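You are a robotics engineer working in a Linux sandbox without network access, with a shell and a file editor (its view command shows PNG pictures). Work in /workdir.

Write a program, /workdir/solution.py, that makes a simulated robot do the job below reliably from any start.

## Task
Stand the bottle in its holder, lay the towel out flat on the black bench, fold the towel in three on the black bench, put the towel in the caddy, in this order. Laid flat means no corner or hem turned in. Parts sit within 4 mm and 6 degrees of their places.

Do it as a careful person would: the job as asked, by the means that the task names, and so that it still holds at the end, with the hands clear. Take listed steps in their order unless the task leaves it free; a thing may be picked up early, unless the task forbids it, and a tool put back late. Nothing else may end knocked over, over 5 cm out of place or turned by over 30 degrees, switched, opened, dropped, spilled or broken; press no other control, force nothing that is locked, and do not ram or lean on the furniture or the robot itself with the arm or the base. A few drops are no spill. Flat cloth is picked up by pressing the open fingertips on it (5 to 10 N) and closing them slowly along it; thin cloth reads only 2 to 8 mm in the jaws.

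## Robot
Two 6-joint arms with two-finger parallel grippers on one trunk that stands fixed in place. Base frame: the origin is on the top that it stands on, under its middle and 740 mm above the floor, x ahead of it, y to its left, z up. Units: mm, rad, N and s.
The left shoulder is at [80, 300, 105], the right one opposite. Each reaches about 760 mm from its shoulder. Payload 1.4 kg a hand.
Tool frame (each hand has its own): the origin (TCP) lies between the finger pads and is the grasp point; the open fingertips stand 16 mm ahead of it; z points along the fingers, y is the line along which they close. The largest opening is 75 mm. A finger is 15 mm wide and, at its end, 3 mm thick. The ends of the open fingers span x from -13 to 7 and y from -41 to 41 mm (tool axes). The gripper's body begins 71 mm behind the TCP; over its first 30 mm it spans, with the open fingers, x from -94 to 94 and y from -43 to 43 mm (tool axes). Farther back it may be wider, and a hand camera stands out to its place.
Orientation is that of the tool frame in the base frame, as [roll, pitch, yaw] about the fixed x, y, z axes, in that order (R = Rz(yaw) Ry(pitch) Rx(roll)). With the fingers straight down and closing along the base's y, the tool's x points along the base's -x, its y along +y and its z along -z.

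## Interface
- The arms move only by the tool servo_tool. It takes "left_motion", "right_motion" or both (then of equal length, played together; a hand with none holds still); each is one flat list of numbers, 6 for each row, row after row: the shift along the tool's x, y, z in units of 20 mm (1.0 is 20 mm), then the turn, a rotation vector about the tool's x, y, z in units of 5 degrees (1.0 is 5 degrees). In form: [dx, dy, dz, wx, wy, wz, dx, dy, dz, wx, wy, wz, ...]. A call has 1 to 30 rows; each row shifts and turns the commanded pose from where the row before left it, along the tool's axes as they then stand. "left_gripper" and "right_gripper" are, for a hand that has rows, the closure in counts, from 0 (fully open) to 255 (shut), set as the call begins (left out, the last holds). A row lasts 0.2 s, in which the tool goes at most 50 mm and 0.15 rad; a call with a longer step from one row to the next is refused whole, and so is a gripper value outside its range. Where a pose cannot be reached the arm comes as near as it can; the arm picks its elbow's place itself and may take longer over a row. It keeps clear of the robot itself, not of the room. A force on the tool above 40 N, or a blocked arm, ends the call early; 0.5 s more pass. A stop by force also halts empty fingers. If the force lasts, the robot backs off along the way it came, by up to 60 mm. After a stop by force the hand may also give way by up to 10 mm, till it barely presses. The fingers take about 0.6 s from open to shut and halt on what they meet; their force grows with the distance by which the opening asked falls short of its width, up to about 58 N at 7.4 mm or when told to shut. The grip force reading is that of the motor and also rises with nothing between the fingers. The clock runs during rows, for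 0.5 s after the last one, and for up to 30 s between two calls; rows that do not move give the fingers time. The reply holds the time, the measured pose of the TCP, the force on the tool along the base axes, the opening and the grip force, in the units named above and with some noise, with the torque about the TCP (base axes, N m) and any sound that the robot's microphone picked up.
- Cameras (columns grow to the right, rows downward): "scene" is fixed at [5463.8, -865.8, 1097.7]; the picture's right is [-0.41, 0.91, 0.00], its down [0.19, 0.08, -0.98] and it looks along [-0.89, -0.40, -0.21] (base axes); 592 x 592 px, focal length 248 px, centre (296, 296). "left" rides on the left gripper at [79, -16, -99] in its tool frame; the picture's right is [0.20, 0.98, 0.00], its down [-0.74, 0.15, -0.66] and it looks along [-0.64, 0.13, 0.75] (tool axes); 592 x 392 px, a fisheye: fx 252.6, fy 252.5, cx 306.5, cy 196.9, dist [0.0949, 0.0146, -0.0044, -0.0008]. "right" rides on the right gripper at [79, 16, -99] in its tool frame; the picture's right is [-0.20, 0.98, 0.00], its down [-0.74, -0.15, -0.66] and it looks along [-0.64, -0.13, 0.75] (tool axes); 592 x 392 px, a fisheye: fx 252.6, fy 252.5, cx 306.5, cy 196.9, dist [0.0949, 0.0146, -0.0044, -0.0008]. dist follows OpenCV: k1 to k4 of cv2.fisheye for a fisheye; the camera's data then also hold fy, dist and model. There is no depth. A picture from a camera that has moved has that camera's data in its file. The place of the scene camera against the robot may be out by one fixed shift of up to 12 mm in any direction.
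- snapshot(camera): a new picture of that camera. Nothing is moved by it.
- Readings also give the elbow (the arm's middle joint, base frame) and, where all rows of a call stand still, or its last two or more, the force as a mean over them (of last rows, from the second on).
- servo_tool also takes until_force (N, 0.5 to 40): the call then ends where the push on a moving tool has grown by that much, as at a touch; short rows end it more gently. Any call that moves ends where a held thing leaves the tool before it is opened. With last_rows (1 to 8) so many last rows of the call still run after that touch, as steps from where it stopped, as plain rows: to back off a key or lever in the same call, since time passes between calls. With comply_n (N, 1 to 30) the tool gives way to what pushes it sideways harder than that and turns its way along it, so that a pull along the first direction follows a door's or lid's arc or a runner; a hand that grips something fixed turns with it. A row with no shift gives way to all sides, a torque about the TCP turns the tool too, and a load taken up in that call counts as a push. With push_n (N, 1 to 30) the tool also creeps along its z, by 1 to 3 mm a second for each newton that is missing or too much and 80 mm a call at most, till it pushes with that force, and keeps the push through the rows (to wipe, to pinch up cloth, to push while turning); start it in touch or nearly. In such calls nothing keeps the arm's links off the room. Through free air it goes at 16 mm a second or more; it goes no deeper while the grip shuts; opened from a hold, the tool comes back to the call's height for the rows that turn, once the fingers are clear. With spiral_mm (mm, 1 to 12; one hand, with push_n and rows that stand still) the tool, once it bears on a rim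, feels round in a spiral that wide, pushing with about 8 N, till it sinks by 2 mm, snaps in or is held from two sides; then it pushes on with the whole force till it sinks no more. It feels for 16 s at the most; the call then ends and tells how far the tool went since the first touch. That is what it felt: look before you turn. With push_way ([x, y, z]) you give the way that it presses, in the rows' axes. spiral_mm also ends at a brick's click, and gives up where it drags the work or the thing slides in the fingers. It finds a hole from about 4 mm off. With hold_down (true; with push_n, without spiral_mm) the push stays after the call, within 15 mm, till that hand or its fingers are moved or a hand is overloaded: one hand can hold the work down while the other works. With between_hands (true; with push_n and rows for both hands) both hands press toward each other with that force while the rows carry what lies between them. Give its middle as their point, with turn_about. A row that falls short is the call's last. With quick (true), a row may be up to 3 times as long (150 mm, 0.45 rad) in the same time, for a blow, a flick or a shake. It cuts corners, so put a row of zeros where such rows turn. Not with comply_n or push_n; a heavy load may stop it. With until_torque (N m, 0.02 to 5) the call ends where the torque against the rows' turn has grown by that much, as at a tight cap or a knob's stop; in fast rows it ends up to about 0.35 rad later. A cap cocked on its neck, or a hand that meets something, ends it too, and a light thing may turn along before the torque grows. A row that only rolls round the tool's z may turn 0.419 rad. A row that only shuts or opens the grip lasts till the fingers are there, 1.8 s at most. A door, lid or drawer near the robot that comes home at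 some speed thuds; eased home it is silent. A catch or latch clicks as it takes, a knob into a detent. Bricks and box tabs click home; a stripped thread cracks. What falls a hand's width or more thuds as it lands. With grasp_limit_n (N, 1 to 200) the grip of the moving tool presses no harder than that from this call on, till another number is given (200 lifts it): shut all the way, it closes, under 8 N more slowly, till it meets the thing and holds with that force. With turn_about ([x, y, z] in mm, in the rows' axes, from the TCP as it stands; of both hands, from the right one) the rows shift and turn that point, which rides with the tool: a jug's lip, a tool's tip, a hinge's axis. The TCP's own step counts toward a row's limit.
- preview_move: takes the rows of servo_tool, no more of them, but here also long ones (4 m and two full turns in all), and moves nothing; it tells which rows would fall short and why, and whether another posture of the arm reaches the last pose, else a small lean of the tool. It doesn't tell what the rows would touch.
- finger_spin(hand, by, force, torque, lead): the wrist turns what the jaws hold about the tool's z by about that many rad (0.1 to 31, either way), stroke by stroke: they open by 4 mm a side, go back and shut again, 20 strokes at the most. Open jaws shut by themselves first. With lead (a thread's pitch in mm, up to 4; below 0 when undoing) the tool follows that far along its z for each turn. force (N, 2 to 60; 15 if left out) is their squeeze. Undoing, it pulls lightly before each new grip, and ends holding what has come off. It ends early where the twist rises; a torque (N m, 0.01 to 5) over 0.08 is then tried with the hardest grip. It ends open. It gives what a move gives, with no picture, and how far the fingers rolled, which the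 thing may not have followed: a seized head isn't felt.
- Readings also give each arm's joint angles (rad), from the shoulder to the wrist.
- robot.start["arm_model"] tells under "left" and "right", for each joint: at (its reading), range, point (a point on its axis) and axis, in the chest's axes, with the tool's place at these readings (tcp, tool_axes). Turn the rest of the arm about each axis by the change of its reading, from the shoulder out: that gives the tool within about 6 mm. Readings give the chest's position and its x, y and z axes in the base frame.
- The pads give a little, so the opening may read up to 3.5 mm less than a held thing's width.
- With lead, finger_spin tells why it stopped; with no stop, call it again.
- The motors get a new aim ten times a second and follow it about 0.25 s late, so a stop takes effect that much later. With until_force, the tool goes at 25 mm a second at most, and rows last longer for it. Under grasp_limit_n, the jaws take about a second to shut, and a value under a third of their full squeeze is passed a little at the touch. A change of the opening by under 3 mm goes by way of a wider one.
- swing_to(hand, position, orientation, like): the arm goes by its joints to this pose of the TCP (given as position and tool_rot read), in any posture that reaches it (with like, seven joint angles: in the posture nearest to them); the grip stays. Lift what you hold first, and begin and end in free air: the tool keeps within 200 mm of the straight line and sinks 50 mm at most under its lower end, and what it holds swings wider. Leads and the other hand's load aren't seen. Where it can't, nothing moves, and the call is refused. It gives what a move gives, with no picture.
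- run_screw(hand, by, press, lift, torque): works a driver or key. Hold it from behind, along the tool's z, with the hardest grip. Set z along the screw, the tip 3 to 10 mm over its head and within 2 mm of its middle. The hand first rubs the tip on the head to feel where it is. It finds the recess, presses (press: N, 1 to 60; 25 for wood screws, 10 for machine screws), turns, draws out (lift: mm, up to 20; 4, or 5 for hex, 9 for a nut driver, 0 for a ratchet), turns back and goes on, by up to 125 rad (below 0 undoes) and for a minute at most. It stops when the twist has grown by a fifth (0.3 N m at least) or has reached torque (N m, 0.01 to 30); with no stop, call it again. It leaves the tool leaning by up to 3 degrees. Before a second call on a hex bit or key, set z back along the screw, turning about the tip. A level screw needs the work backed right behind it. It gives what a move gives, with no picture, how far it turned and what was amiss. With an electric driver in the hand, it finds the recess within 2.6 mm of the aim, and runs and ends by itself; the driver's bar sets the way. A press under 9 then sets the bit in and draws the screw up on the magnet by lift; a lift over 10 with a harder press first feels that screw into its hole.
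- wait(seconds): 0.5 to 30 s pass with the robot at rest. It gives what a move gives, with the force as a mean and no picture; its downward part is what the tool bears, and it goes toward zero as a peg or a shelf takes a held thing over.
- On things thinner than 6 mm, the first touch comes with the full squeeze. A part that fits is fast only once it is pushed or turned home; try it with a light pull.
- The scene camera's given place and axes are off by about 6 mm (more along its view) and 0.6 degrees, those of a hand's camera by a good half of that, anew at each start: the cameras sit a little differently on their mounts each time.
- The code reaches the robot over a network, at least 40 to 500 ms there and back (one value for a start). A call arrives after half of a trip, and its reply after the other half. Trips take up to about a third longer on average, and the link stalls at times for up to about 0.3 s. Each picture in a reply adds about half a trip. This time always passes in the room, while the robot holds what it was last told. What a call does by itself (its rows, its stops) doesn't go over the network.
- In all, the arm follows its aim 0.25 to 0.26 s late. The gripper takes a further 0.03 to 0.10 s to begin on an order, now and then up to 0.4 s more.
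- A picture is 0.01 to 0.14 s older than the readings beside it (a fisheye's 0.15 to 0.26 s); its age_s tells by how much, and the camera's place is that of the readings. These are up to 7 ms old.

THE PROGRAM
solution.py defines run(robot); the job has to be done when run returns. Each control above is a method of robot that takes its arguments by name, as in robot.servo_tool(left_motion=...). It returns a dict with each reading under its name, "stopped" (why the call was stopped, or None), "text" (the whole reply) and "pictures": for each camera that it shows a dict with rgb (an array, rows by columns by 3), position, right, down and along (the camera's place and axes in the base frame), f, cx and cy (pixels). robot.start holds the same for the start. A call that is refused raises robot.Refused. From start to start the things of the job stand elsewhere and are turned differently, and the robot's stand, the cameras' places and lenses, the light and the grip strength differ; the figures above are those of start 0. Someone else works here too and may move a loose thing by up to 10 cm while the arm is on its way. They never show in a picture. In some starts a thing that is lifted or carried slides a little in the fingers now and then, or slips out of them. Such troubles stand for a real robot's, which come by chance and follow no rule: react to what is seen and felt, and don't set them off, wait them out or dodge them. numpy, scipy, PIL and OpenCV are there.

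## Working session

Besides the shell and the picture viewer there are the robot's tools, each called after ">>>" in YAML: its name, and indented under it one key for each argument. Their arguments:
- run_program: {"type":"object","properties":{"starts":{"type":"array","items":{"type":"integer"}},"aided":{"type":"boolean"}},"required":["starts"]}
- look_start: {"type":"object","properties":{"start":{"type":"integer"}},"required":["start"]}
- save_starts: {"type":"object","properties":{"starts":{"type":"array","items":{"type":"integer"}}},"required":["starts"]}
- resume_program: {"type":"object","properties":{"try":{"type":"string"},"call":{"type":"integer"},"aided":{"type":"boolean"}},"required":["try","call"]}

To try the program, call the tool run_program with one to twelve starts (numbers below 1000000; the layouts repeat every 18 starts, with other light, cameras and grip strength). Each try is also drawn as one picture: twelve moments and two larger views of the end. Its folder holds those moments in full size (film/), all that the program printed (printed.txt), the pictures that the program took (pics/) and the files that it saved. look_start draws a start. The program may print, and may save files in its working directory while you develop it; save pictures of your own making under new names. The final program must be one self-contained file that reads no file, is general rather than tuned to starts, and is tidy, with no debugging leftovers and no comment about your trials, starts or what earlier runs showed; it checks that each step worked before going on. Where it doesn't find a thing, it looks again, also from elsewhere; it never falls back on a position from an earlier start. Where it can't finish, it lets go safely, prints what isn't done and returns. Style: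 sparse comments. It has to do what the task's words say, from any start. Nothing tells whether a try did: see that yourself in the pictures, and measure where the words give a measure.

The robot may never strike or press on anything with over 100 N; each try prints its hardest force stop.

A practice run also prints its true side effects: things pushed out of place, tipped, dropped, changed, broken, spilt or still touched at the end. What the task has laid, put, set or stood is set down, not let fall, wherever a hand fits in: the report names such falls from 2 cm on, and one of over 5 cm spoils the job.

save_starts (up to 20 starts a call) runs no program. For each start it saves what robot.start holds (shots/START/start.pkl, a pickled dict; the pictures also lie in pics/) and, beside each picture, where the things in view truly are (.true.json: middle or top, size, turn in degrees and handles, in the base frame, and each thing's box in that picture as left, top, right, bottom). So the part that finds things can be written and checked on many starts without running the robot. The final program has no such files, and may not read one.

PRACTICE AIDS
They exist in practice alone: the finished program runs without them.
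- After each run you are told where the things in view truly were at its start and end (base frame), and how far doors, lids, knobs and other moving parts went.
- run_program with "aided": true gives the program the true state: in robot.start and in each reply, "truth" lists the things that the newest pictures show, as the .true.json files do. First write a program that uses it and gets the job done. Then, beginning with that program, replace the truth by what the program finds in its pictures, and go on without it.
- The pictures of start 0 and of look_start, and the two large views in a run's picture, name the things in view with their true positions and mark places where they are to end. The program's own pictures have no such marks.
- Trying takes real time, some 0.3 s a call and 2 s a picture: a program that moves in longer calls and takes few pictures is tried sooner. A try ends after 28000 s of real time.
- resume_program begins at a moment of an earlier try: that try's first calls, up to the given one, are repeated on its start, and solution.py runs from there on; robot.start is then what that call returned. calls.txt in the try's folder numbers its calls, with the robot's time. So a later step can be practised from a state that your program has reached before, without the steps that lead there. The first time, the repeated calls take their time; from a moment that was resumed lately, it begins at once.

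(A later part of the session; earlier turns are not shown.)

View /workdir/pics/m.png

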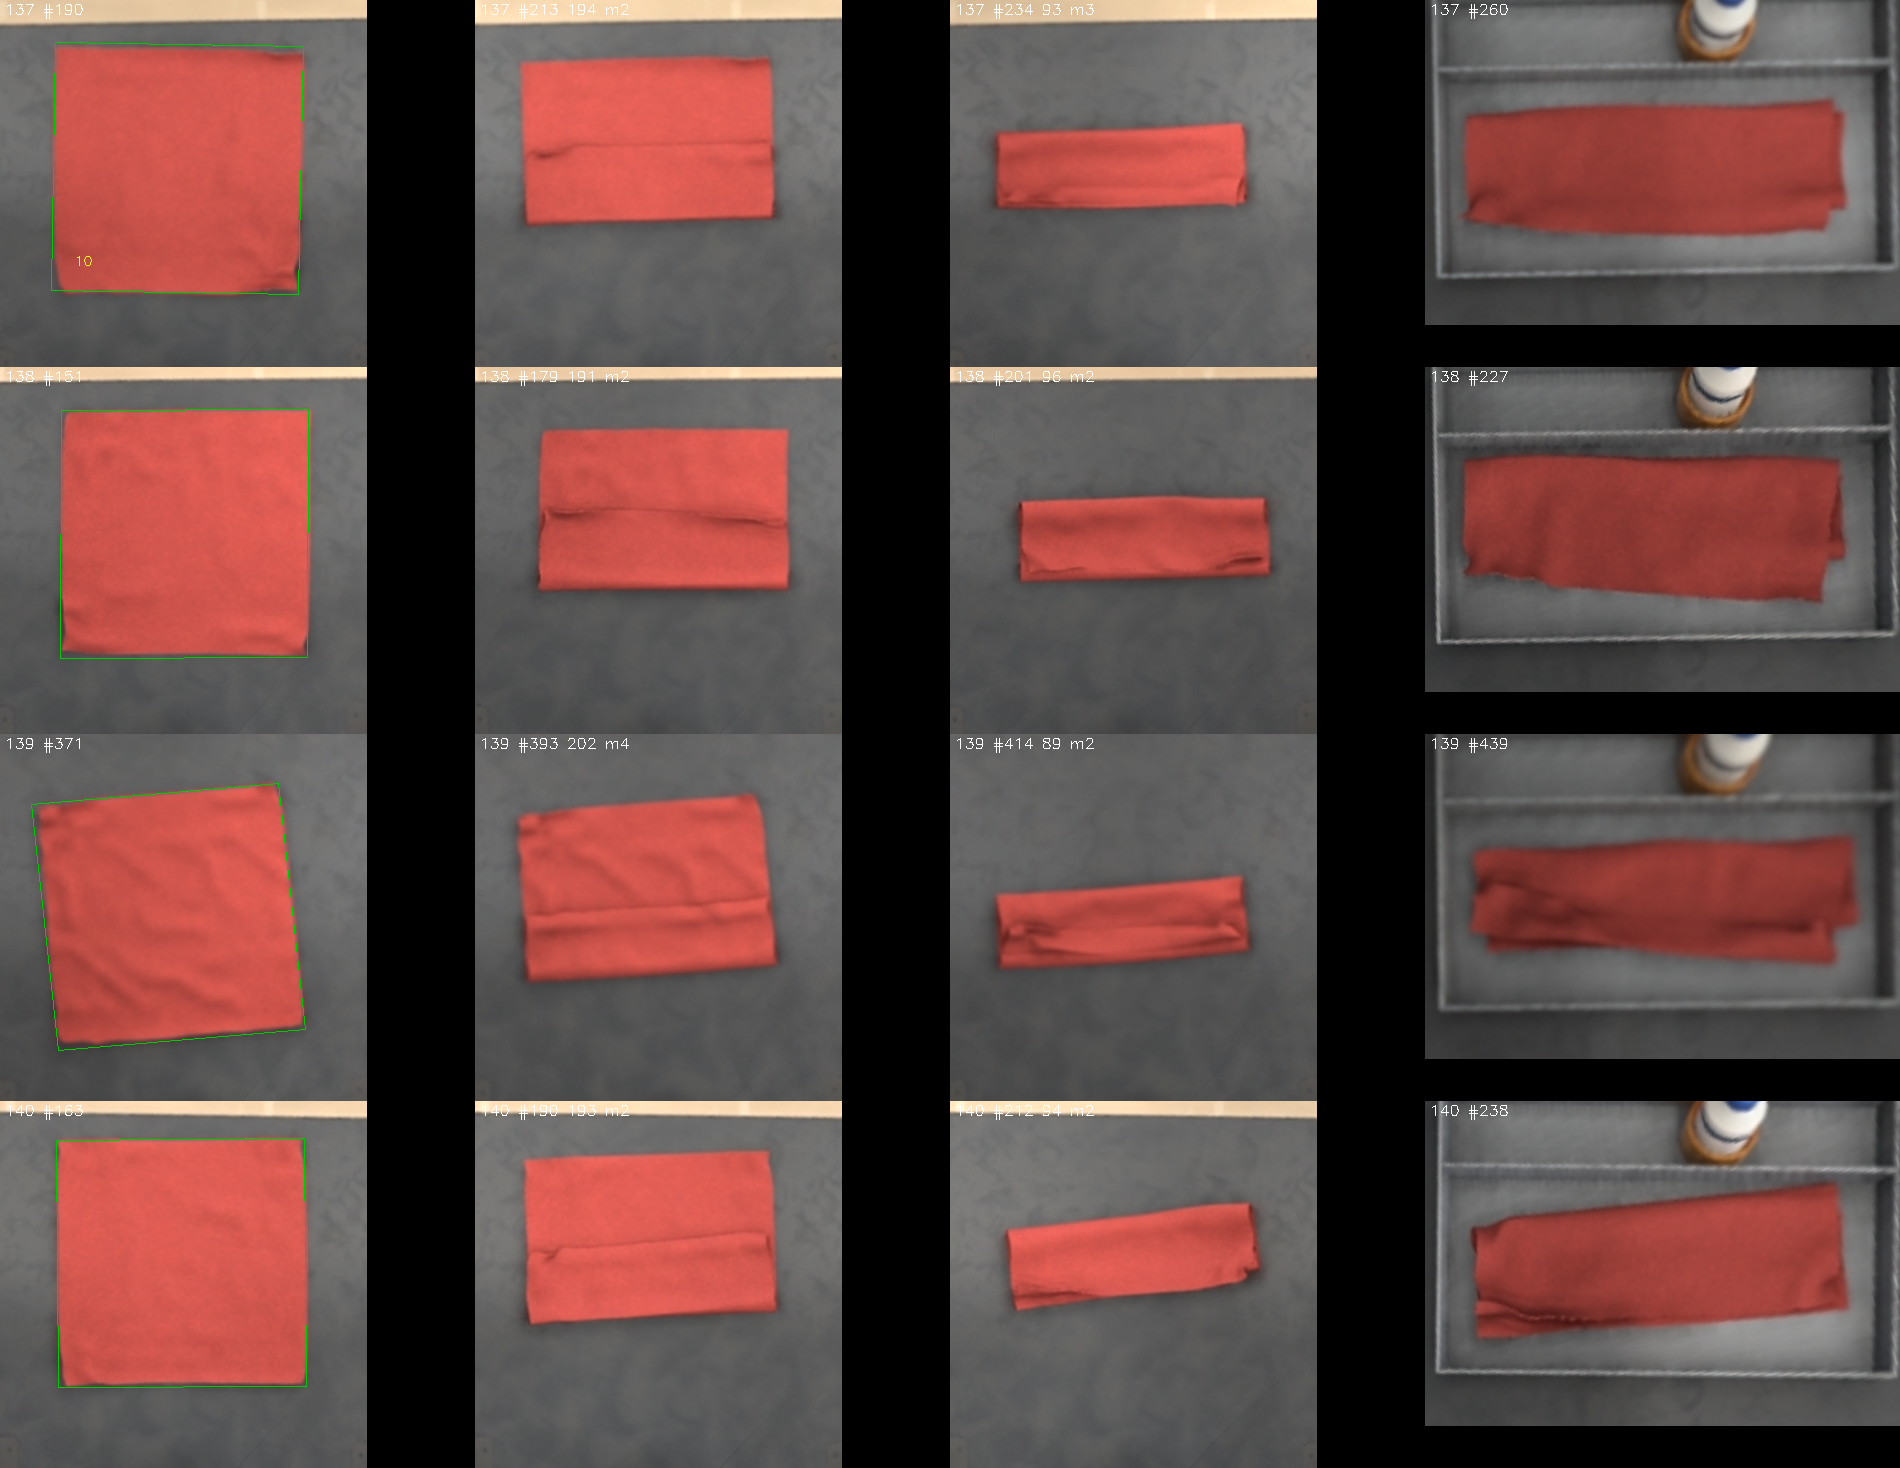

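```bash
cd /workdir; cmp solution.py solution_083.py && echo "identical to the tested file"; python3 -m py_compile solution.py && echo compiles; grep -nE "open\(|pickle|truth|note\(|mark\(|import " solution.py; grep -n "^def run" solution.py; rm -f solution_083.py
```

```text
identical to the tested file
compiles
1:from collections import namedtuple
2:from contextlib import suppress
4:import cv2
5:import numpy as np
6:from scipy.ndimage import gaussian_filter1d, maximum_filter1d
2016:def run(robot):
```

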